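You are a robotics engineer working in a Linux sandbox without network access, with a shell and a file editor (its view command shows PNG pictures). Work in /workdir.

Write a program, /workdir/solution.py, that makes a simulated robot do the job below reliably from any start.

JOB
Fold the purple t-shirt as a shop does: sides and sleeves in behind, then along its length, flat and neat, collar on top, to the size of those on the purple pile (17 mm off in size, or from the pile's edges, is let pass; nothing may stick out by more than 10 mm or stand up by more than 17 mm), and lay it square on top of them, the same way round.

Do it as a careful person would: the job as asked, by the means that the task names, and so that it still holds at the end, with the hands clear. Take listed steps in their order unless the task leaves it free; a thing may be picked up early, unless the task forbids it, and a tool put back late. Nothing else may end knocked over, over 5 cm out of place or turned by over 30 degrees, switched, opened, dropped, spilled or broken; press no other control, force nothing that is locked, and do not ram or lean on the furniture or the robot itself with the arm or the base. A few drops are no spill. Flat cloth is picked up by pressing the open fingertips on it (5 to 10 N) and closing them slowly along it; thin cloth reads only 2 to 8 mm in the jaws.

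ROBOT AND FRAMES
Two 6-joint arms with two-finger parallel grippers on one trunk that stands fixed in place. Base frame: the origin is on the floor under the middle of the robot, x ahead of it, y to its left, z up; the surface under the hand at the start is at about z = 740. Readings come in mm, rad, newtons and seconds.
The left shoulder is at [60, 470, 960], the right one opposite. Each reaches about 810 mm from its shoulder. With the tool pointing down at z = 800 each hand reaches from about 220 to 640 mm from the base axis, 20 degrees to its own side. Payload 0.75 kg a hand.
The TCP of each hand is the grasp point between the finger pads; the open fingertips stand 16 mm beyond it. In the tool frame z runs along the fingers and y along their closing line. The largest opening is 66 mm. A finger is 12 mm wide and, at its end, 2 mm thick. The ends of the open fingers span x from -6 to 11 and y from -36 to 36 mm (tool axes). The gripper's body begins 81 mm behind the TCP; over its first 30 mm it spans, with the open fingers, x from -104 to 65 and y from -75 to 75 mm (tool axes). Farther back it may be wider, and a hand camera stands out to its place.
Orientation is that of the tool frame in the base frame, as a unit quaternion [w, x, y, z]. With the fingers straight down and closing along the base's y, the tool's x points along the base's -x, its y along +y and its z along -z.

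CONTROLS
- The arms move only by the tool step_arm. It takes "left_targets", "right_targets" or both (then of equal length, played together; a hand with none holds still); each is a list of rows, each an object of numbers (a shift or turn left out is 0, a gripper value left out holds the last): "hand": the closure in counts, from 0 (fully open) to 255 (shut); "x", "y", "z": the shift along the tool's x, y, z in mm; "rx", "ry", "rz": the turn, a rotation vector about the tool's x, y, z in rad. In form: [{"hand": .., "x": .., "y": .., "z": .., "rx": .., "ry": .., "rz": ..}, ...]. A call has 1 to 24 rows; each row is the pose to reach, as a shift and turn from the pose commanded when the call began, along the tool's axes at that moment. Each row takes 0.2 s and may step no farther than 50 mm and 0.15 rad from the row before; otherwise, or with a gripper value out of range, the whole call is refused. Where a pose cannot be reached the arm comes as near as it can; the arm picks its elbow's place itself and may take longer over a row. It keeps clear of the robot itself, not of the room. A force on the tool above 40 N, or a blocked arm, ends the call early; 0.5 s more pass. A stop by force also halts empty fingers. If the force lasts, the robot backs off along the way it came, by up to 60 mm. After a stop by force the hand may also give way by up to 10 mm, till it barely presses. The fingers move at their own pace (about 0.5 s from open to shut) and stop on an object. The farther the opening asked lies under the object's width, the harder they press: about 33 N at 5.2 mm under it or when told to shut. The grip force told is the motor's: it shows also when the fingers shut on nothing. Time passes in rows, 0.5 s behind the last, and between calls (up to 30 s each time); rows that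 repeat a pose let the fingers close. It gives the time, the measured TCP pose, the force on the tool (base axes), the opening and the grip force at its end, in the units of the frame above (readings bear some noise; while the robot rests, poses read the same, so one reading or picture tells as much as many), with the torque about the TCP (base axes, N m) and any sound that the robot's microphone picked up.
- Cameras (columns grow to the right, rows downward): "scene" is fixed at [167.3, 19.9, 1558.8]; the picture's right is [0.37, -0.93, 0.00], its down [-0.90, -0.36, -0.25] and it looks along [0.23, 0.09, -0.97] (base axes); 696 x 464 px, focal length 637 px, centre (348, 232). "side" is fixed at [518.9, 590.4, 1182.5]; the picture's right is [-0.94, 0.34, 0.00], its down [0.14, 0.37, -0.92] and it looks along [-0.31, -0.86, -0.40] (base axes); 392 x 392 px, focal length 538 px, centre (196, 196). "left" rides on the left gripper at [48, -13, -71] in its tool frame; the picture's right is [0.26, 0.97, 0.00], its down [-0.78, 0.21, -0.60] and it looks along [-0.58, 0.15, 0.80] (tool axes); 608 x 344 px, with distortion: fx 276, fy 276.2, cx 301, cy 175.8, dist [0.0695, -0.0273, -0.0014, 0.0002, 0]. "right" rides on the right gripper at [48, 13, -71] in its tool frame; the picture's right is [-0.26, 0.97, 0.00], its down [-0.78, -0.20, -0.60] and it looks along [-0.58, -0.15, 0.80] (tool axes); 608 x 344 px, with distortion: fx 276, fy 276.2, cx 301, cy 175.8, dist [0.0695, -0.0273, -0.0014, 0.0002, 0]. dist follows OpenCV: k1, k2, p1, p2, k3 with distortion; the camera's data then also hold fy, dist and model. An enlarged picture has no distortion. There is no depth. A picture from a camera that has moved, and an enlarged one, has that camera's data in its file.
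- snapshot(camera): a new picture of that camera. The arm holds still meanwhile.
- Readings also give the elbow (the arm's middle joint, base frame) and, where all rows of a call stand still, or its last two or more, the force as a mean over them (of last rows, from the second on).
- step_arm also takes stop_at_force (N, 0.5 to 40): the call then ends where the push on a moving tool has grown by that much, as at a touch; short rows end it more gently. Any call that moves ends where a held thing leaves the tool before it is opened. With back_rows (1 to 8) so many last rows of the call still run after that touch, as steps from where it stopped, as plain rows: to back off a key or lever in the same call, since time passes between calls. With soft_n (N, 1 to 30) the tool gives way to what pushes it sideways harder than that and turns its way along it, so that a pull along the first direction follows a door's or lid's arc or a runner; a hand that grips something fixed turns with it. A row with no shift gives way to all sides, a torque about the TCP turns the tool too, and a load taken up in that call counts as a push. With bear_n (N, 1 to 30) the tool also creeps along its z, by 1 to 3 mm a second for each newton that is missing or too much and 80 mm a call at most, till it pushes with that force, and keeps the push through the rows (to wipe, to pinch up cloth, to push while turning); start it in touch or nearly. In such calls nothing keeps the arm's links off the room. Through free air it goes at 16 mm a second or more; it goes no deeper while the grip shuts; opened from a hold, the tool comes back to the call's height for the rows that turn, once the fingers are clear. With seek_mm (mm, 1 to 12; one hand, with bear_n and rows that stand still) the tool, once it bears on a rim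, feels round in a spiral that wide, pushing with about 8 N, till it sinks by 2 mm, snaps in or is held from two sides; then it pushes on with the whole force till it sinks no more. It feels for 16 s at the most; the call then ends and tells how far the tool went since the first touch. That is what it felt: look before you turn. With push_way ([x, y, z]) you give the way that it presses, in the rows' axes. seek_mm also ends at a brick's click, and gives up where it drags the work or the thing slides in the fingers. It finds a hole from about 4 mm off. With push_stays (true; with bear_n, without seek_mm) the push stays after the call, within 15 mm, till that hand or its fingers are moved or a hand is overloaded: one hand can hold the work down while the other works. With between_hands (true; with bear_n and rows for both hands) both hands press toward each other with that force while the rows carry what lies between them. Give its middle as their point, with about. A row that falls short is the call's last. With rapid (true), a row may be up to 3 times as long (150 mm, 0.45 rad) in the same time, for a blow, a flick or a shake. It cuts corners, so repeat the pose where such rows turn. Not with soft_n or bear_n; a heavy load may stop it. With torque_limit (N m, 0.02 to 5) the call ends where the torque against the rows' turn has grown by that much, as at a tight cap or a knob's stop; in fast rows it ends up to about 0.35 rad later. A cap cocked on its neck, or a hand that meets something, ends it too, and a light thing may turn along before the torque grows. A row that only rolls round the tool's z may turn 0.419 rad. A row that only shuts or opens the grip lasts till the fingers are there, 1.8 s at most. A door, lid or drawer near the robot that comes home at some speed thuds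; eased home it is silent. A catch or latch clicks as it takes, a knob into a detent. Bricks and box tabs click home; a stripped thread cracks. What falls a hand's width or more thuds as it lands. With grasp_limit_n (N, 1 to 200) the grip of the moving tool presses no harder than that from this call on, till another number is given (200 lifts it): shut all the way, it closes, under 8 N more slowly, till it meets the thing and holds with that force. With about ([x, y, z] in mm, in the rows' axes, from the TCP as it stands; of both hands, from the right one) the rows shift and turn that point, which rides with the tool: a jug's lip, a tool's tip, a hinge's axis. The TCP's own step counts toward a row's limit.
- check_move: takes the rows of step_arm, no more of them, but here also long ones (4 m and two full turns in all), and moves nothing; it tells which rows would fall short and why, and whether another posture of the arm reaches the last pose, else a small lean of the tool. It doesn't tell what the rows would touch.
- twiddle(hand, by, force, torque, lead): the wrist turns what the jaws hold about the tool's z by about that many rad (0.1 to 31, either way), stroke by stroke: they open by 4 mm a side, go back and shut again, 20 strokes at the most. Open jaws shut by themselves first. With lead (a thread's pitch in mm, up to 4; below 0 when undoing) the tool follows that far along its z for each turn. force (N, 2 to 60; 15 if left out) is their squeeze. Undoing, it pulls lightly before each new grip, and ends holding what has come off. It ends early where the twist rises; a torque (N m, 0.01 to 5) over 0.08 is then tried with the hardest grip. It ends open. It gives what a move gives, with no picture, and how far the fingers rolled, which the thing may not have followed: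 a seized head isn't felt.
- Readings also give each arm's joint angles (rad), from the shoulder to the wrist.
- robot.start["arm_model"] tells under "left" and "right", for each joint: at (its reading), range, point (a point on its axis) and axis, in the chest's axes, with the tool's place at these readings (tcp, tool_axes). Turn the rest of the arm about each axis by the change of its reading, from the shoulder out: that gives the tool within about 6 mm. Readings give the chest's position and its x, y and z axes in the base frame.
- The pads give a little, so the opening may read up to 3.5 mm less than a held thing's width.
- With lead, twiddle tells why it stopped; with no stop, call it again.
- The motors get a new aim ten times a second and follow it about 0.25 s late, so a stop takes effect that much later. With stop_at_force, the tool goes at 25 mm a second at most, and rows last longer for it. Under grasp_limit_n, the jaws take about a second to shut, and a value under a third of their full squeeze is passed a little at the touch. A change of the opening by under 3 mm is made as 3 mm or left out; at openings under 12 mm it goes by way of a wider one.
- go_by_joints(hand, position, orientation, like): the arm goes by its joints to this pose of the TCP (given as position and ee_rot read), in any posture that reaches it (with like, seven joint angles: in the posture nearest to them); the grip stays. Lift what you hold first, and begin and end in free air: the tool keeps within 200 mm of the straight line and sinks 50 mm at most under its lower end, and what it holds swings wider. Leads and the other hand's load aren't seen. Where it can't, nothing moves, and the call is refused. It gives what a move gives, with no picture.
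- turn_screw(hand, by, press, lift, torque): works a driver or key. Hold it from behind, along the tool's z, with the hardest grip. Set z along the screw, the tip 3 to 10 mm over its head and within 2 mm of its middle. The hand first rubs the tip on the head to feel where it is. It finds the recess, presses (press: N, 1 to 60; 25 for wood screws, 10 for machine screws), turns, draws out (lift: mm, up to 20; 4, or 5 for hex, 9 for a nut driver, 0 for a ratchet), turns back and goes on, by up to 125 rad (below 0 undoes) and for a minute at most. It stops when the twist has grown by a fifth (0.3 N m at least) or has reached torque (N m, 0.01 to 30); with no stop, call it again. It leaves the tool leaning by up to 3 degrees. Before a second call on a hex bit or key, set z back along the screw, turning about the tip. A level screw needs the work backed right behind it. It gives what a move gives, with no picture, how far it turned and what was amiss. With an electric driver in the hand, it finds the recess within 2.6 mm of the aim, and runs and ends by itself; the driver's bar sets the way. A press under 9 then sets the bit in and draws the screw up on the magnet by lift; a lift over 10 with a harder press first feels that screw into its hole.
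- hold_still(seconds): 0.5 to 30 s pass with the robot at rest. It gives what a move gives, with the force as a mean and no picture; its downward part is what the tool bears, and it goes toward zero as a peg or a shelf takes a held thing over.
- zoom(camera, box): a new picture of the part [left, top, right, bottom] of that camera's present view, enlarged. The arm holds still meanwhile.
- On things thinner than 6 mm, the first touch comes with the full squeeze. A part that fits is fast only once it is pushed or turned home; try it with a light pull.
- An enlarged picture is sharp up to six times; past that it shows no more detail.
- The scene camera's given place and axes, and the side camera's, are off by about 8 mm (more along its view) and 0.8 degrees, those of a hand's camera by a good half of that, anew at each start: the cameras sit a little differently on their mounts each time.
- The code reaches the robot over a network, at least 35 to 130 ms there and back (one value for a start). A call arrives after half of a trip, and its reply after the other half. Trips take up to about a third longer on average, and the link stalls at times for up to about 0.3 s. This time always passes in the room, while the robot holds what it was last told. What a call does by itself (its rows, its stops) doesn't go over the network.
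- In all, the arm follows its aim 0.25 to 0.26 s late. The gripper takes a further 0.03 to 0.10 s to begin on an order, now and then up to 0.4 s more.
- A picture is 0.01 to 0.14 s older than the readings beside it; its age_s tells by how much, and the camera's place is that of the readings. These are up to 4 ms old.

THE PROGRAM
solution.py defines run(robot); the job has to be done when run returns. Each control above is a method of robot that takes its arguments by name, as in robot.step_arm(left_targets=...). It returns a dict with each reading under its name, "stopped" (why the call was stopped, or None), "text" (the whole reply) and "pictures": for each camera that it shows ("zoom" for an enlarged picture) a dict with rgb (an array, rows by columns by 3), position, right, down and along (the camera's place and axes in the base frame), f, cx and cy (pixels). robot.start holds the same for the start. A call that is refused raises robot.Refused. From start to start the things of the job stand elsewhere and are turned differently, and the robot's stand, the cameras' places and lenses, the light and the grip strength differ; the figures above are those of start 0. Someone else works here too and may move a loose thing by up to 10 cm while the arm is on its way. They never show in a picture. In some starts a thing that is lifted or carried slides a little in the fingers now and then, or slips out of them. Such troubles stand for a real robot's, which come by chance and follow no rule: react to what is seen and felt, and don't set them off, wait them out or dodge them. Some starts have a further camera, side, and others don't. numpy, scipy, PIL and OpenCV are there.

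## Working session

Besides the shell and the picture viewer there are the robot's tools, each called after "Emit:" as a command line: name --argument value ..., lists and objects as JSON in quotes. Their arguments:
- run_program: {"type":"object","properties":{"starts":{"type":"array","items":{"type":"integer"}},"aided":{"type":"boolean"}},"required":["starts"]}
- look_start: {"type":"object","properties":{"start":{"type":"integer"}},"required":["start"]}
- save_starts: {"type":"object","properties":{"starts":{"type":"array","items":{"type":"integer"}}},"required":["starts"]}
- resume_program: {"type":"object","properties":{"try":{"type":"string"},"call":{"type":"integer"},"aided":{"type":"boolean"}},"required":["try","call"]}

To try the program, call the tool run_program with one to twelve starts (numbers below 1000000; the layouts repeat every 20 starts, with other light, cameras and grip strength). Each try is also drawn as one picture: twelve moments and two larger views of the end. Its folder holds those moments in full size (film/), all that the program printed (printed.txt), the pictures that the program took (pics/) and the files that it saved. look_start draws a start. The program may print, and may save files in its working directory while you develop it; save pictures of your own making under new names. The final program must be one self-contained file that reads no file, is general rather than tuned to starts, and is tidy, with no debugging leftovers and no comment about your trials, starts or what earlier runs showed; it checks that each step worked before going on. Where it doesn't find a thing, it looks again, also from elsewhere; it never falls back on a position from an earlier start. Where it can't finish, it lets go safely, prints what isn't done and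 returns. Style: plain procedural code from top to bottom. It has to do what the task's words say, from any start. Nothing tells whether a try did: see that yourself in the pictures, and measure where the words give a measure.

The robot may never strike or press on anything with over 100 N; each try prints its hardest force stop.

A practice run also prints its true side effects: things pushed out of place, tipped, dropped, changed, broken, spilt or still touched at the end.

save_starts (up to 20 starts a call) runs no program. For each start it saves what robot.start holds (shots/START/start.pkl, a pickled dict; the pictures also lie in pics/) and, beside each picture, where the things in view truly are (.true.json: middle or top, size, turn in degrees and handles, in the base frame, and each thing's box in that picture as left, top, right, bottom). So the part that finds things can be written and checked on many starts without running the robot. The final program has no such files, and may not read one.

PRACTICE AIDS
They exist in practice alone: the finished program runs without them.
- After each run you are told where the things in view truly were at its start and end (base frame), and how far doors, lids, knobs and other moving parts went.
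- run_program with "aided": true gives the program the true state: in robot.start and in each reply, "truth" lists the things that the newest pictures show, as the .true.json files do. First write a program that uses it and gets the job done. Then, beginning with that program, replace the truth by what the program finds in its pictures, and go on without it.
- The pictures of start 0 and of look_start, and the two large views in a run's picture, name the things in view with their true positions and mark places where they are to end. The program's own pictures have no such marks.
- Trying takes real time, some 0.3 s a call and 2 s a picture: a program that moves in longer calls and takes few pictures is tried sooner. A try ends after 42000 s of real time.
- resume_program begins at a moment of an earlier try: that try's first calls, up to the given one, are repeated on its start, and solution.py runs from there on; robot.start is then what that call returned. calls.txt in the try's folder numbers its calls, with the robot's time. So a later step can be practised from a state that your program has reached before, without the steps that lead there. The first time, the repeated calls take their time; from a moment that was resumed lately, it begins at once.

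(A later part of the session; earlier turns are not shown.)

```bash
cd /workdir; ls; ls dev; wc -l solution.py dev/final081/solution.py
```

```text
__pycache__
dev
pics
runs
shots
solution.py
start0
build.sh
cal1.py
cb.py
ck.py
ck2.py
cl.py
cs.py
cv.py
dbg.py
do.py
dr.py
dry.py
dry2.py
dry3.py
e1.py
e2.py
e3.py
e4.py
e5.py
e6.py
e7.py
e8.py
e9.py
ev.py
fin.py
fin2.py
final049
final062
final063
final081
fr.py
fs.py
h12.py
hp.py
hs.py
hx.py
hy.py
im.py
insp.py
keys.py
lib0.py
lib1.py
lib2.py
lib3.py
lib4.py
lib5.py
look.py
ls2.py
lt.py
mk.sh
mkr.sh
mkx.sh
mont.py
old028
old031
old039
old048
old_p5_scoop.py
old_p6_pile_069.txt
old_turn.py
out.txt
ov.py
p1_base.py
p2_vis.py
p3_move.py
p4_side.py
p5_len.py
p6_look.py
p6_pile.py
p7_run.py
pf.py
pm.py
ps.py
pv.py
r1.py
r2.py
r3.py
r4.py
r5.py
r6.py
r7.py
r8.py
r9.py
rp.py
st.py
state309.py
state511.txt
sv.py
t1.py
t10.py
t11.py
t2.py
t3.py
t4.py
t5.py
t6.py
t6.sh
t7.py
t8.py
t8.sh
t9.py
t9.sh
tc.py
tips.py
tr.py
tv.py
tv.sh
v.py
v2.py
v3.py
va.py
var.py
vi.py
vis0.py
vl.py
vr.py
vt.py
vz.py
x1.py
x2.py
x3.py
  1344 solution.py
  1220 dev/final081/solution.py
  2564 total
```

```bash
cd /workdir/dev; cat p5_len.py; cat p7_run.py; cat mk.sh
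```

```text
# ---------------------------------------------------------------- folding it along its length

STRIP = 439.0        # from the hem to the collar's tips, once the sides are folded in
HEM_DEPTH = 38.0     # how far the inner finger stands on the cloth when the hem is pinched
HEM_INSET = 25.0     # how far from the side's crease it is pinched
HEM_HELD = 29.0      # how far from the hem's edge the jaws then hold it
DRAWN_TO = 150.0     # the hem is drawn this near, over the robot's trunk, to bring the collar in reach


def hem_grip(frame, half, side):
    """A pinch on the hem, in the middle of that side's flap; the hand leans outward to make room for the other."""
    def find(points):
        edge = side_line(points, frame, side, (8, 70), (half - 24, half + 24))
        if edge is None:
            return None
        y = np.polyval(edge, 30) - HEM_INSET
        x = end_of(points[side * to_frame(frame, points)[:, 1] > 0], frame, (-26, 26), (y - 14, y + 14))
        log("hem", side, x, y, half - 27)  #D
        return None if x is None else to_base(frame, [x, side * y])

    closing = 150 + side * frame[2]
    return dict(place=to_base(frame, [0, side * (half - HEM_INSET)]), find=find, outward=side * closing,
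                depth=HEM_DEPTH, axes=lambda _: facing(closing, 30, closing + 90, side=side))


def hem_axes(turn, side, forward):
    """Rotation of a hand that carries the hem, its wrist tipped toward the collar by so many degrees."""
    return (Rot.from_euler("yz", [forward, turn], degrees=True).as_matrix()
            @ facing(175, 30 + forward / 3, 265, side=side))


def locate_strip(robot, frame, creases):
    """Frame (the middle of the hem) and half width at the hem of the shirt with its sides folded in."""
    frame, points = locate_shirt(robot, creases, frame)
    seen = middle_line(points, frame, (30, 400))
    hem = seen and end_of(points, seen[0], (-40, 50), (0, 75))
    if hem is None:
        raise Failed("the sides do not lie folded in")
    frame, half = seen
    log("strip", frame, np.polyval(half, [0, 215, 430]) * 2, hem)  #D
    return np.r_[to_base(frame, [hem, 0]), frame[2]], np.polyval(half, 30)


def fold_length(robot, frame, creases, length):
    """Takes the hem with both hands, draws the shirt closer and lays the hem behind the collar.
    Returns about where the packet lies: its middle and the direction of its collar."""
    frame, half = locate_strip(robot, frame, creases)
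    offsets = pinch(robot, {hand: hem_grip(frame, half, side) for hand, side in SIGN.items()}, 3.0)
    held = {hand: to_frame(frame, tip_of(hand)[:2] - offsets[hand]) for hand in HANDS}
    log("held", *held.values(), *offsets.values())  #D
    short = np.clip(2 * (length + 19) - STRIP, 35, 65)
    free = (STRIP - short) / 2 + 4 - HEM_HELD
    apex = TABLE + 0.87 * free

    def way(x, z, forward):
        return {hand: ([*(to_base(frame, [x, held[hand][1] + 6 * side]) + 0.7 * offsets[hand]), z],
                       hem_axes(frame[2], side, forward)) for hand, side in SIGN.items()}

    back = to_frame(frame, [DRAWN_TO, frame[1]])[0]
    move(robot, shifted(HANDS, [6, 0, 35]), way(HEM_HELD + 10, TABLE + 0.7 * free, -5), way(0, apex - 10, -5), step=30)
    move(robot, way(back, apex, -5), step=30)
    mark(robot, "drawn")  #D
    points = scene_edges(robot, TABLE + 5)
    expected = back + STRIP - 0.53 * free
    collar = collar_of(points, frame, expected, 60) or expected
    frame = (middle_line(points, frame, (collar - 170, collar - 35)) or [frame])[0]
    collar = collar_of(points, frame, collar) or collar
    log("drawn", frame, collar, expected, len(points))  #D

    foot = collar - short - HEM_HELD - free
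    move(robot, way(foot, apex, 0), step=30)
    move(robot, *[way(foot + share * free, TABLE + 22 + height * (apex - TABLE - 22), 15 * share)
                  for share, height in ((0.25, 0.92), (0.55, 0.64), (0.8, 0.32), (0.95, 0.14))], step=25)

    # Just before it is laid down, the hem goes on by twice as much as the packet is still too long.
    points = scene_edges(robot, TABLE + 8)
    collar = collar_of(points, frame, collar, 20) or collar
    fold = end_of(points, frame, (collar - length - 50, collar - length + 15), (0, 65), 35)
    reached = np.mean([to_frame(frame, tip_of(hand)[:2] - 0.7 * offsets[hand])[0] for hand in HANDS])
    end = reached + (26 if fold is None else np.clip(2 * (collar - fold - length) + 4, 0, 48))
    log("length", length, collar, fold, collar - (fold or 0), reached - foot - 0.95 * free, end - reached, end - (collar - short - HEM_HELD))  #D
    mark(robot, "almost")  #D
    move(robot, way(end, TABLE + 22, 15), step=15)
    make_up(robot, {hand: pose[0] for hand, pose in way(end, TABLE + 22, 15).items()}, (1, 1, 1), tolerance=4)
    move(robot, {**{hand: (AIM[hand][0] + [0, 0, 3], None, 24) for hand in HANDS}, "rows": 2})
    move(robot, way(end + 25, AIM["left"][0][2] + 6, 6), way(end + 15, 850, 0), step=20)
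    withdraw(robot)
    return np.r_[to_base(frame, [collar - length / 2, 0]), frame[2]]


def locate_packet(robot, guess, length):
    """Frame and size of the folded shirt on the table."""
    box = np.array([(-1, -1), (-1, 1), (1, 1), (1, -1)]) * [length / 2, 90]
    for attempt in range(3):
        pic = picture(robot, "scene")
        if attempt:
            guess = search_shape(pic, box, TABLE + 8, guess[2] + np.arange(-24, 25, 4), around=guess[:2])
        found = measure_packet(edge_points(pic, TABLE + 8), guess, length)
        if found:
            mark(robot, "packet")  #D
            log("packet", *found)  #D
            return found
        stand_aside(robot, attempt)
    raise Failed("the fold along the length did not come out")


def press_crease(robot, packet, size):
    """Sets the springy fold along the length by pressing the open fingertips on it, from end to end."""
    for hand, side in SIGN.items():
        for across in (size[1] / 2 - 27, 21):
            spot = to_base(packet, [9 - size[0] / 2, side * across])
            axes = leaning(hand, [*spot, TABLE], 90 + packet[2], bearing(spot - SHOULDER[hand][:2]))
            move(robot, {hand: ([*spot, 805], axes, 32)}, {hand: ([*spot, 785],)},
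                 {hand: ([*spot, TABLE + 4 - 9 * give(hand, spot)],), "rows": 3}, {"rows": 1},
                 {hand: ([*spot, 805],), "rows": 2})
        withdraw(robot, [hand])


# ---------------------------------------------------------------- the job

def run(robot):
    NOW.update(robot.start)
    MODEL.update(robot.start["arm_model"])
    for hand in HANDS:
        AIM[hand] = [*tool_pose(hand), 66]
    to_do = ["folding the sides in", "folding the shirt along its length", "laying it square on the pile"]
    try:
        frame = survey(robot)
        pile, size, side = find_pile(robot)

        # The pile's rounded edges make its shirts look smaller than they are. The hem is folded a little narrower
        # than the shoulders, so that it stays hidden behind them.
        length, width = size + [5, 1]
        taper = 19 / SHOULDER_X
        wanted = np.array([taper, width / 2 - taper * (SHOULDER_X - 70)])
        creases = {}
        frame, creases[-1] = with_retries(robot, fold_side, frame, creases, -1, wanted)
        frame, creases[1] = with_retries(robot, fold_side, frame, creases, 1, 2 * wanted - creases[-1])
        to_do.pop(0)

        packet = with_retries(robot, fold_length, frame, creases, length)
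        packet, made = locate_packet(robot, packet, length)
        press_crease(robot, packet, made)
        to_do.pop(0)
        if V('partial', 1): return locate_packet(robot, packet, length)  #D

        pile, side, reach = pile_again(robot, pile, side)
        with_retries(robot, turn_onto_pile, packet, length, pile, side)
        inspect(robot, pile, "before")  #D
        pat_down(robot, pile, side)
        inspect(robot, pile, "after")  #D
        check_pile(robot, pile, side, reach)
        print("The shirt lies folded on the pile.")
    except (Failed, robot.Refused) as trouble:
        log("FAILED", traceback.format_exc())  #D
        print(f"Not done: {', '.join(to_do)} ({trouble}).")
        try:
            put_down(robot)
        except (Failed, robot.Refused):
            print("The hands could not be taken clear.")
#!/bin/bash
cd /workdir/dev
if [ "$1" = final ]; then cat p[1-7]_*.py | grep -v '#D$' | python3 -c "import sys,re; sys.stdout.write(re.sub(r'\n{4,}', '\n\n\n', sys.stdin.read()).rstrip('\n') + '\n')" > ../solution.py
else cat p[1-7]_*.py insp.py keys.py var.py dbg.py > ../solution.py; fi
python3 -m py_compile ../solution.py; date
```

```bash
cd /workdir/dev && ./mk.sh && cat var.py
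```

```text
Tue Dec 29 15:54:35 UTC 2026
VARIANTS = {}
```

Emit:
run_program --starts '[424,427,303,610,413,616,618,402,309,611]' --aided true

```text
start 424: the program ran to its end; ended at 141 s after 123 calls; force stops 0; side effects: none; picture: runs/084_start424/film.png
truly, at the start (base frame, mm): purple t-shirt middle [431.0, 20.0, 742.0], its own corners (two of the hem, then the upper outer ends) [[200.0, -147.0, 742.0], [200.0, 186.0, 742.0], [546.0, 272.0, 743.0], [546.0, -232.0, 743.0]], the middle of its top edge [634.0, 20.0, 742.0], 100% lying open; folded purple t-shirt middle [319.0, 380.0, 771.0], turned -68.0 degrees; folded purple t-shirt middle [332.0, 377.0, 750.0], turned -70.0 degrees; confetti tube middle [570.0, -474.0, 845.0], turned -95.0 degrees
truly, at the end (base frame, mm): purple t-shirt middle [369.0, 21.0, 751.0], its own corners (two of the hem, then the upper outer ends) [[454.0, 17.0, 745.0], [459.0, 39.0, 747.0], [416.0, -28.0, 749.0], [409.0, 79.0, 750.0]], the middle of its top edge [487.0, 18.0, 742.0], 29% lying open; folded purple t-shirt middle [319.0, 380.0, 771.0], turned -68.0 degrees; folded purple t-shirt middle [332.0, 377.0, 750.0], turned -70.0 degrees; confetti tube middle [570.0, -474.0, 845.0], turned -95.0 degrees; confetti tube middle [575.0, -557.0, 845.0], turned -88.0 degrees

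start 427: the program ran to its end; ended at 127 s after 109 calls; force stops 0; side effects: none; picture: runs/084_start427/film.png
truly, at the start (base frame, mm): purple t-shirt middle [431.0, 20.0, 742.0], its own corners (two of the hem, then the upper outer ends) [[200.0, -147.0, 742.0], [200.0, 186.0, 742.0], [546.0, 272.0, 743.0], [546.0, -232.0, 743.0]], the middle of its top edge [634.0, 20.0, 742.0], 100% lying open; folded purple t-shirt middle [378.0, 486.0, 771.0], turned -71.0 degrees; folded purple t-shirt middle [391.0, 485.0, 750.0], turned -73.0 degrees
truly, at the end (base frame, mm): purple t-shirt middle [394.0, 5.0, 751.0], its own corners (two of the hem, then the upper outer ends) [[482.0, -8.0, 745.0], [480.0, 7.0, 744.0], [441.0, -51.0, 750.0], [425.0, 72.0, 751.0]], the middle of its top edge [508.0, 6.0, 742.0], 26% lying open; folded purple t-shirt middle [378.0, 486.0, 771.0], turned -71.0 degrees; folded purple t-shirt middle [391.0, 485.0, 750.0], turned -73.0 degrees; confetti tube middle [570.0, -474.0, 845.0], turned -95.0 degrees

start 303: the program ran to its end; ended at 132 s after 108 calls; force stops 0; side effects: none; picture: runs/084_start303/film.png
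truly, at the start (base frame, mm): purple t-shirt middle [431.0, 20.0, 742.0], its own corners (two of the hem, then the upper outer ends) [[200.0, -147.0, 742.0], [200.0, 186.0, 742.0], [546.0, 272.0, 743.0], [546.0, -232.0, 743.0]], the middle of its top edge [634.0, 20.0, 742.0], 100% lying open; folded purple t-shirt middle [357.0, 418.0, 771.0], turned -108.0 degrees; folded purple t-shirt middle [363.0, 409.0, 750.0], turned -111.0 degrees
truly, at the end (base frame, mm): purple t-shirt middle [396.0, 21.0, 751.0], its own corners (two of the hem, then the upper outer ends) [[466.0, 18.0, 758.0], [454.0, 34.0, 759.0], [450.0, -33.0, 752.0], [459.0, 44.0, 754.0]], the middle of its top edge [521.0, 0.0, 742.0], 28% lying open; folded purple t-shirt middle [357.0, 418.0, 771.0], turned -108.0 degrees; folded purple t-shirt middle [363.0, 409.0, 750.0], turned -111.0 degrees; confetti tube middle [570.0, -474.0, 845.0], turned -95.0 degrees; confetti tube middle [575.0, -557.0, 845.0], turned -88.0 degrees

start 610: the program ran to its end; ended at 129 s after 105 calls; force stops 0; side effects: none; picture: runs/084_start610/film.png
truly, at the start (base frame, mm): purple t-shirt middle [431.0, 20.0, 742.0], its own corners (two of the hem, then the upper outer ends) [[200.0, -147.0, 742.0], [200.0, 186.0, 742.0], [546.0, 272.0, 743.0], [546.0, -232.0, 743.0]], the middle of its top edge [634.0, 20.0, 742.0], 100% lying open
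truly, at the end (base frame, mm): purple t-shirt middle [397.0, 3.0, 751.0], its own corners (two of the hem, then the upper outer ends) [[478.0, -23.0, 756.0], [461.0, 12.0, 752.0], [445.0, -50.0, 755.0], [451.0, 50.0, 749.0]], the middle of its top edge [521.0, 0.0, 742.0], 29% lying open; folded purple t-shirt middle [385.0, 513.0, 771.0], turned -82.0 degrees; folded purple t-shirt middle [399.0, 512.0, 750.0], turned -85.0 degrees; confetti tube middle [570.0, -474.0, 845.0], turned -95.0 degrees; confetti tube middle [575.0, -557.0, 845.0], turned -88.0 degrees

start 413: the program ran to its end; ended at 124 s after 105 calls; force stops 0; side effects: none; picture: runs/084_start413/film.png
truly, at the start (base frame, mm): purple t-shirt middle [431.0, 20.0, 742.0], its own corners (two of the hem, then the upper outer ends) [[200.0, -147.0, 742.0], [200.0, 186.0, 742.0], [546.0, 272.0, 743.0], [546.0, -232.0, 743.0]], the middle of its top edge [634.0, 20.0, 742.0], 100% lying open; folded purple t-shirt middle [389.0, 455.0, 771.0], turned -98.0 degrees; folded purple t-shirt middle [398.0, 440.0, 750.0], turned -101.0 degrees
truly, at the end (base frame, mm): purple t-shirt middle [365.0, 18.0, 751.0], its own corners (two of the hem, then the upper outer ends) [[450.0, 14.0, 746.0], [442.0, 51.0, 751.0], [419.0, -35.0, 749.0], [400.0, 56.0, 753.0]], the middle of its top edge [484.0, 19.0, 742.0], 29% lying open; folded purple t-shirt middle [389.0, 455.0, 771.0], turned -98.0 degrees; folded purple t-shirt middle [398.0, 440.0, 750.0], turned -101.0 degrees; confetti tube middle [570.0, -474.0, 845.0], turned -95.0 degrees; confetti tube middle [575.0, -557.0, 845.0], turned -88.0 degrees

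start 616: the program ran to its end; ended at 138 s after 113 calls; force stops 0; side effects: none; picture: runs/084_start616/film.png
truly, at the start (base frame, mm): purple t-shirt middle [431.0, 20.0, 742.0], its own corners (two of the hem, then the upper outer ends) [[200.0, -147.0, 742.0], [200.0, 186.0, 742.0], [546.0, 272.0, 743.0], [546.0, -232.0, 743.0]], the middle of its top edge [634.0, 20.0, 742.0], 100% lying open; folded purple t-shirt middle [376.0, 406.0, 771.0], turned -72.0 degrees; folded purple t-shirt middle [389.0, 406.0, 750.0], turned -75.0 degrees
truly, at the end (base frame, mm): purple t-shirt middle [361.0, 6.0, 752.0], its own corners (two of the hem, then the upper outer ends) [[463.0, -1.0, 744.0], [436.0, 12.0, 748.0], [404.0, -58.0, 752.0], [405.0, 34.0, 753.0]], the middle of its top edge [475.0, 5.0, 742.0], 26% lying open; folded purple t-shirt middle [376.0, 406.0, 771.0], turned -72.0 degrees; folded purple t-shirt middle [389.0, 406.0, 750.0], turned -75.0 degrees; confetti tube middle [570.0, -474.0, 845.0], turned -95.0 degrees; confetti tube middle [575.0, -557.0, 845.0], turned -88.0 degrees

start 618: the program ran to its end; ended at 132 s after 106 calls; force stops 0; side effects: none; picture: runs/084_start618/film.png
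truly, at the start (base frame, mm): purple t-shirt middle [431.0, 20.0, 742.0], its own corners (two of the hem, then the upper outer ends) [[200.0, -147.0, 742.0], [200.0, 186.0, 742.0], [546.0, 272.0, 743.0], [546.0, -232.0, 743.0]], the middle of its top edge [634.0, 20.0, 742.0], 100% lying open; folded purple t-shirt middle [463.0, 511.0, 771.0], turned -79.0 degrees; folded purple t-shirt middle [476.0, 512.0, 750.0], turned -81.0 degrees
truly, at the end (base frame, mm): purple t-shirt middle [367.0, 33.0, 751.0], its own corners (two of the hem, then the upper outer ends) [[441.0, 27.0, 750.0], [452.0, 46.0, 747.0], [420.0, -2.0, 756.0], [409.0, 75.0, 754.0]], the middle of its top edge [487.0, 26.0, 742.0], 29% lying open; folded purple t-shirt middle [463.0, 511.0, 771.0], turned -79.0 degrees; folded purple t-shirt middle [476.0, 512.0, 750.0], turned -81.0 degrees; confetti tube middle [570.0, -474.0, 845.0], turned -95.0 degrees; bubble tub middle [568.0, -467.0, 1172.0], turned -89.0 degrees; confetti tube middle [575.0, -557.0, 845.0], turned -88.0 degrees

start 402: the program ran to its end; ended at 134 s after 112 calls; force stops 0; side effects: none; picture: runs/084_start402/film.png
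truly, at the start (base frame, mm): purple t-shirt middle [431.0, 20.0, 742.0], its own corners (two of the hem, then the upper outer ends) [[200.0, -147.0, 742.0], [200.0, 186.0, 742.0], [546.0, 272.0, 743.0], [546.0, -232.0, 743.0]], the middle of its top edge [634.0, 20.0, 742.0], 100% lying open; folded purple t-shirt middle [455.0, 488.0, 771.0], turned -69.0 degrees
truly, at the end (base frame, mm): purple t-shirt middle [383.0, 17.0, 751.0], its own corners (two of the hem, then the upper outer ends) [[470.0, -10.0, 746.0], [451.0, 28.0, 752.0], [423.0, -55.0, 752.0], [435.0, 66.0, 748.0]], the middle of its top edge [504.0, 1.0, 742.0], 28% lying open; folded purple t-shirt middle [455.0, 488.0, 771.0], turned -69.0 degrees; folded purple t-shirt middle [468.0, 486.0, 750.0], turned -71.0 degrees; confetti tube middle [570.0, -474.0, 845.0], turned -95.0 degrees; confetti tube middle [575.0, -557.0, 845.0], turned -88.0 degrees

start 309: the program ran to its end; ended at 139 s after 115 calls; force stops 0; side effects: none; picture: runs/084_start309/film.png
truly, at the start (base frame, mm): purple t-shirt middle [431.0, 20.0, 742.0], its own corners (two of the hem, then the upper outer ends) [[200.0, -147.0, 742.0], [200.0, 186.0, 742.0], [546.0, 272.0, 743.0], [546.0, -232.0, 743.0]], the middle of its top edge [634.0, 20.0, 742.0], 100% lying open
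truly, at the end (base frame, mm): purple t-shirt middle [381.0, 1.0, 752.0], its own corners (two of the hem, then the upper outer ends) [[472.0, -6.0, 764.0], [451.0, 2.0, 754.0], [423.0, -66.0, 752.0], [429.0, 39.0, 750.0]], the middle of its top edge [500.0, -2.0, 742.0], 28% lying open; confetti tube middle [570.0, -474.0, 845.0], turned -95.0 degrees; confetti tube middle [575.0, -557.0, 845.0], turned -88.0 degrees

start 611: the program ran to its end; ended at 128 s after 112 calls; force stops 0; side effects: none; picture: runs/084_start611/film.png
truly, at the start (base frame, mm): purple t-shirt middle [431.0, 20.0, 742.0], its own corners (two of the hem, then the upper outer ends) [[200.0, -147.0, 742.0], [200.0, 186.0, 742.0], [546.0, 272.0, 743.0], [546.0, -232.0, 743.0]], the middle of its top edge [634.0, 20.0, 742.0], 100% lying open; folded purple t-shirt middle [330.0, 419.0, 771.0], turned -59.0 degrees
truly, at the end (base frame, mm): purple t-shirt middle [401.0, 10.0, 751.0], its own corners (two of the hem, then the upper outer ends) [[488.0, -4.0, 749.0], [459.0, 23.0, 758.0], [454.0, -45.0, 754.0], [454.0, 44.0, 749.0]], the middle of its top edge [522.0, -2.0, 742.0], 29% lying open; folded purple t-shirt middle [330.0, 419.0, 771.0], turned -59.0 degrees; folded purple t-shirt middle [342.0, 414.0, 750.0], turned -61.0 degrees; confetti tube middle [570.0, -474.0, 845.0], turned -95.0 degrees; confetti tube middle [575.0, -557.0, 845.0], turned -88.0 degrees
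```

```bash
cd /workdir; ls runs/084_start424; for d in runs/084_*; do echo == $d; grep -h "^pile\|^length\|^packet\|^#packet\|FAILED\|Not done" $d/out.txt $d/printed.txt 2>/dev/null | sort -u | cut -c1-260; done
```

```text
calls.txt
film
film.png
log.pkl
out.txt
pics
printed.txt
solution.py
== runs/084_start303
#packet own [[466.0, 18.0], [454.0, 34.0], [450.0, -33.0], [459.0, 44.0]] neck [521.0, 0.0, 742.0] top 782.0 c [396.0, 21.0, 751.0] corners [[296.0, 103.0], [291.0, -42.0], [507.0, -79.0], [519.0, 101.0]]
#packet own [[466.0, 20.0], [454.0, 34.0], [451.0, -32.0], [460.0, 44.0]] neck [521.0, 1.0, 742.0] top 783.0 c [397.0, 21.0, 753.0] corners [[300.0, 105.0], [296.0, -51.0], [508.0, -77.0], [519.0, 101.0]]
length 228.5 269.9 29.2 240.7 -1.4 28.3 19.6
packet [408.4, 19.3, -3.5] [244.6, 171.9]
packet [412.5, 19.3, -3.4] [236.0, 171.8]
pile [367.0, 426.4, -16.9] [223.5, 180.8] 6.0
== runs/084_start309
#packet own [[472.0, -2.0], [451.0, 1.0], [424.0, -66.0], [429.0, 39.0]] neck [500.0, -2.0, 742.0] top 789.0 c [382.0, 1.0, 753.0] corners [[285.0, 90.0], [299.0, -82.0], [483.0, -102.0], [497.0, 87.0]]
#packet own [[472.0, -6.0], [451.0, 2.0], [423.0, -66.0], [429.0, 39.0]] neck [500.0, -2.0, 742.0] top 787.0 c [381.0, 1.0, 752.0] corners [[285.0, 91.0], [291.0, -75.0], [483.0, -102.0], [497.0, 87.0]]
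length 226.6 264.8 26.9 237.9 -1.6 26.6 18.1
packet [398.4, -0.1, -4.2] [239.3, 177.3]
packet [401.2, -0.7, -3.8] [233.7, 177.5]
pile [361.0, 526.1, 16.3] [221.6, 178.4] 6.0
== runs/084_start402
#packet own [[470.0, -10.0], [451.0, 28.0], [423.0, -55.0], [435.0, 66.0]] neck [504.0, 1.0, 742.0] top 783.0 c [383.0, 17.0, 751.0] corners [[296.0, 111.0], [277.0, -48.0], [483.0, -88.0], [509.0, 92.0]]
#packet own [[472.0, -9.0], [451.0, 28.0], [423.0, -55.0], [435.0, 66.0]] neck [504.0, 2.0, 742.0] top 784.0 c [384.0, 17.0, 752.0] corners [[297.0, 111.0], [280.0, -51.0], [484.0, -88.0], [509.0, 92.0]]
length 226.5 267.3 32.4 234.9 -1.1 20.8 12.8
packet [395.8, 10.0, -8.2] [236.3, 175.0]
packet [399.3, 9.9, -8.7] [229.3, 175.6]
pile [465.9, 496.3, 24.0] [221.5, 178.9] 6.0
== runs/084_start413
#packet own [[450.0, 14.0], [442.0, 51.0], [419.0, -35.0], [400.0, 56.0]] neck [484.0, 19.0, 742.0] top 785.0 c [365.0, 18.0, 751.0] corners [[472.0, 117.0], [262.0, 98.0], [266.0, -66.0], [477.0, -73.0]]
#packet own [[450.0, 14.0], [443.0, 51.0], [420.0, -35.0], [402.0, 56.0]] neck [484.0, 19.0, 742.0] top 784.0 c [367.0, 19.0, 752.0] corners [[472.0, 117.0], [267.0, 101.0], [272.0, -66.0], [477.0, -73.0]]
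length 229.2 254.7 18.7 236.0 -1.8 17.7 8.2
packet [381.1, 21.5, 2.2] [235.3, 179.9]
packet [384.9, 21.8, 1.9] [228.4, 180.5]
pile [398.3, 450.2, -8.1] [224.2, 180.2] 6.0
== runs/084_start424
#packet own [[454.0, 17.0], [459.0, 39.0], [416.0, -28.0], [409.0, 79.0]] neck [487.0, 18.0, 742.0] top 780.0 c [369.0, 21.0, 751.0] corners [[473.0, 118.0], [266.0, 104.0], [278.0, -68.0], [481.0, -73.0]]
#packet own [[456.0, 18.0], [461.0, 39.0], [417.0, -27.0], [412.0, 80.0]] neck [488.0, 18.0, 742.0] top 781.0 c [372.0, 23.0, 752.0] corners [[477.0, 119.0], [272.0, 109.0], [279.0, -66.0], [481.0, -73.0]]
length 223.8 258.6 29.2 229.4 -0.8 15.2 7.5
packet [384.3, 24.9, 1.9] [231.9, 181.0]
packet [389.5, 27.0, 0.5] [225.3, 181.4]
pile [318.9, 371.4, 22.2] [218.8, 173.8] 6.0
== runs/084_start427
#packet own [[482.0, -8.0], [480.0, 7.0], [441.0, -51.0], [425.0, 72.0]] neck [508.0, 6.0, 742.0] top 780.0 c [394.0, 5.0, 751.0] corners [[508.0, 88.0], [291.0, 84.0], [298.0, -75.0], [498.0, -82.0]]
#packet own [[483.0, -4.0], [480.0, 7.0], [442.0, -51.0], [425.0, 71.0]] neck [509.0, 6.0, 742.0] top 781.0 c [396.0, 5.0, 752.0] corners [[508.0, 88.0], [296.0, 84.0], [297.0, -70.0], [499.0, -81.0]]
length 223.8 265.6 21.5 244.1 -3.4 44.7 32.4
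packet [407.6, 6.5, -0.0] [234.1, 170.2]
packet [410.7, 6.2, 0.6] [228.9, 170.5]
pile [382.8, 489.1, 20.9] [218.8, 175.4] 6.0
== runs/084_start610
#packet own [[478.0, -23.0], [461.0, 12.0], [445.0, -50.0], [451.0, 50.0]] neck [521.0, 0.0, 742.0] top 783.0 c [397.0, 3.0, 751.0] corners [[294.0, 91.0], [294.0, -72.0], [507.0, -96.0], [513.0, 97.0]]
#packet own [[480.0, -18.0], [462.0, 12.0], [447.0, -50.0], [452.0, 49.0]] neck [521.0, 0.0, 742.0] top 783.0 c [399.0, 3.0, 752.0] corners [[513.0, 98.0], [297.0, 92.0], [301.0, -74.0], [508.0, -95.0]]
length 228.6 270.8 28.9 241.9 -1.8 30.7 22.0
packet [410.2, 2.2, -2.2] [242.2, 182.0]
packet [413.7, 2.0, -2.2] [235.3, 182.0]
pile [388.8, 522.0, 10.1] [223.6, 181.9] 6.0
== runs/084_start611
#packet own [[488.0, -4.0], [459.0, 23.0], [454.0, -45.0], [454.0, 44.0]] neck [522.0, -2.0, 742.0] top 784.0 c [401.0, 10.0, 751.0] corners [[297.0, 95.0], [300.0, -68.0], [508.0, -90.0], [518.0, 98.0]]
#packet own [[489.0, -2.0], [461.0, 23.0], [456.0, -44.0], [455.0, 43.0]] neck [522.0, -3.0, 742.0] top 784.0 c [403.0, 10.0, 752.0] corners [[303.0, 99.0], [305.0, -69.0], [508.0, -89.0], [519.0, 97.0]]
length 224.8 272.9 30.9 242.0 -2.4 38.5 27.6
packet [418.4, 5.0, -2.1] [242.5, 178.2]
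packet [420.9, 5.5, -2.7] [238.2, 177.9]
pile [328.4, 423.6, 33.4] [219.8, 176.0] 6.0
== runs/084_start616
#packet own [[463.0, -1.0], [436.0, 12.0], [404.0, -58.0], [405.0, 34.0]] neck [475.0, 5.0, 742.0] top 783.0 c [361.0, 6.0, 752.0] corners [[473.0, 86.0], [256.0, 90.0], [266.0, -76.0], [465.0, -83.0]]
#packet own [[464.0, -1.0], [437.0, 12.0], [405.0, -58.0], [405.0, 34.0]] neck [475.0, 5.0, 742.0] top 784.0 c [362.0, 6.0, 753.0] corners [[473.0, 86.0], [260.0, 92.0], [264.0, -72.0], [466.0, -84.0]]
length 221.8 248.4 19.3 229.1 -2.7 18.6 8.7
packet [374.7, 7.4, 0.4] [228.0, 172.1]
packet [377.4, 7.3, 0.4] [222.8, 172.6]
pile [380.1, 402.3, 19.1] [216.8, 173.4] 6.0
== runs/084_start618
#packet own [[441.0, 27.0], [452.0, 46.0], [420.0, -2.0], [409.0, 75.0]] neck [487.0, 26.0, 742.0] top 788.0 c [367.0, 33.0, 751.0] corners [[478.0, 128.0], [269.0, 119.0], [263.0, -54.0], [478.0, -66.0]]
#packet own [[441.0, 27.0], [454.0, 46.0], [421.0, -1.0], [410.0, 75.0]] neck [487.0, 26.0, 742.0] top 790.0 c [369.0, 33.0, 752.0] corners [[478.0, 128.0], [274.0, 119.0], [265.0, -54.0], [479.0, -65.0]]
length 226.8 255.7 24.3 231.4 -1.0 13.1 7.0
packet [384.3, 32.8, -0.4] [235.2, 185.3]
packet [387.9, 32.9, -0.6] [229.3, 185.7]
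pile [464.9, 501.5, 12.0] [221.8, 178.7] 6.0
```

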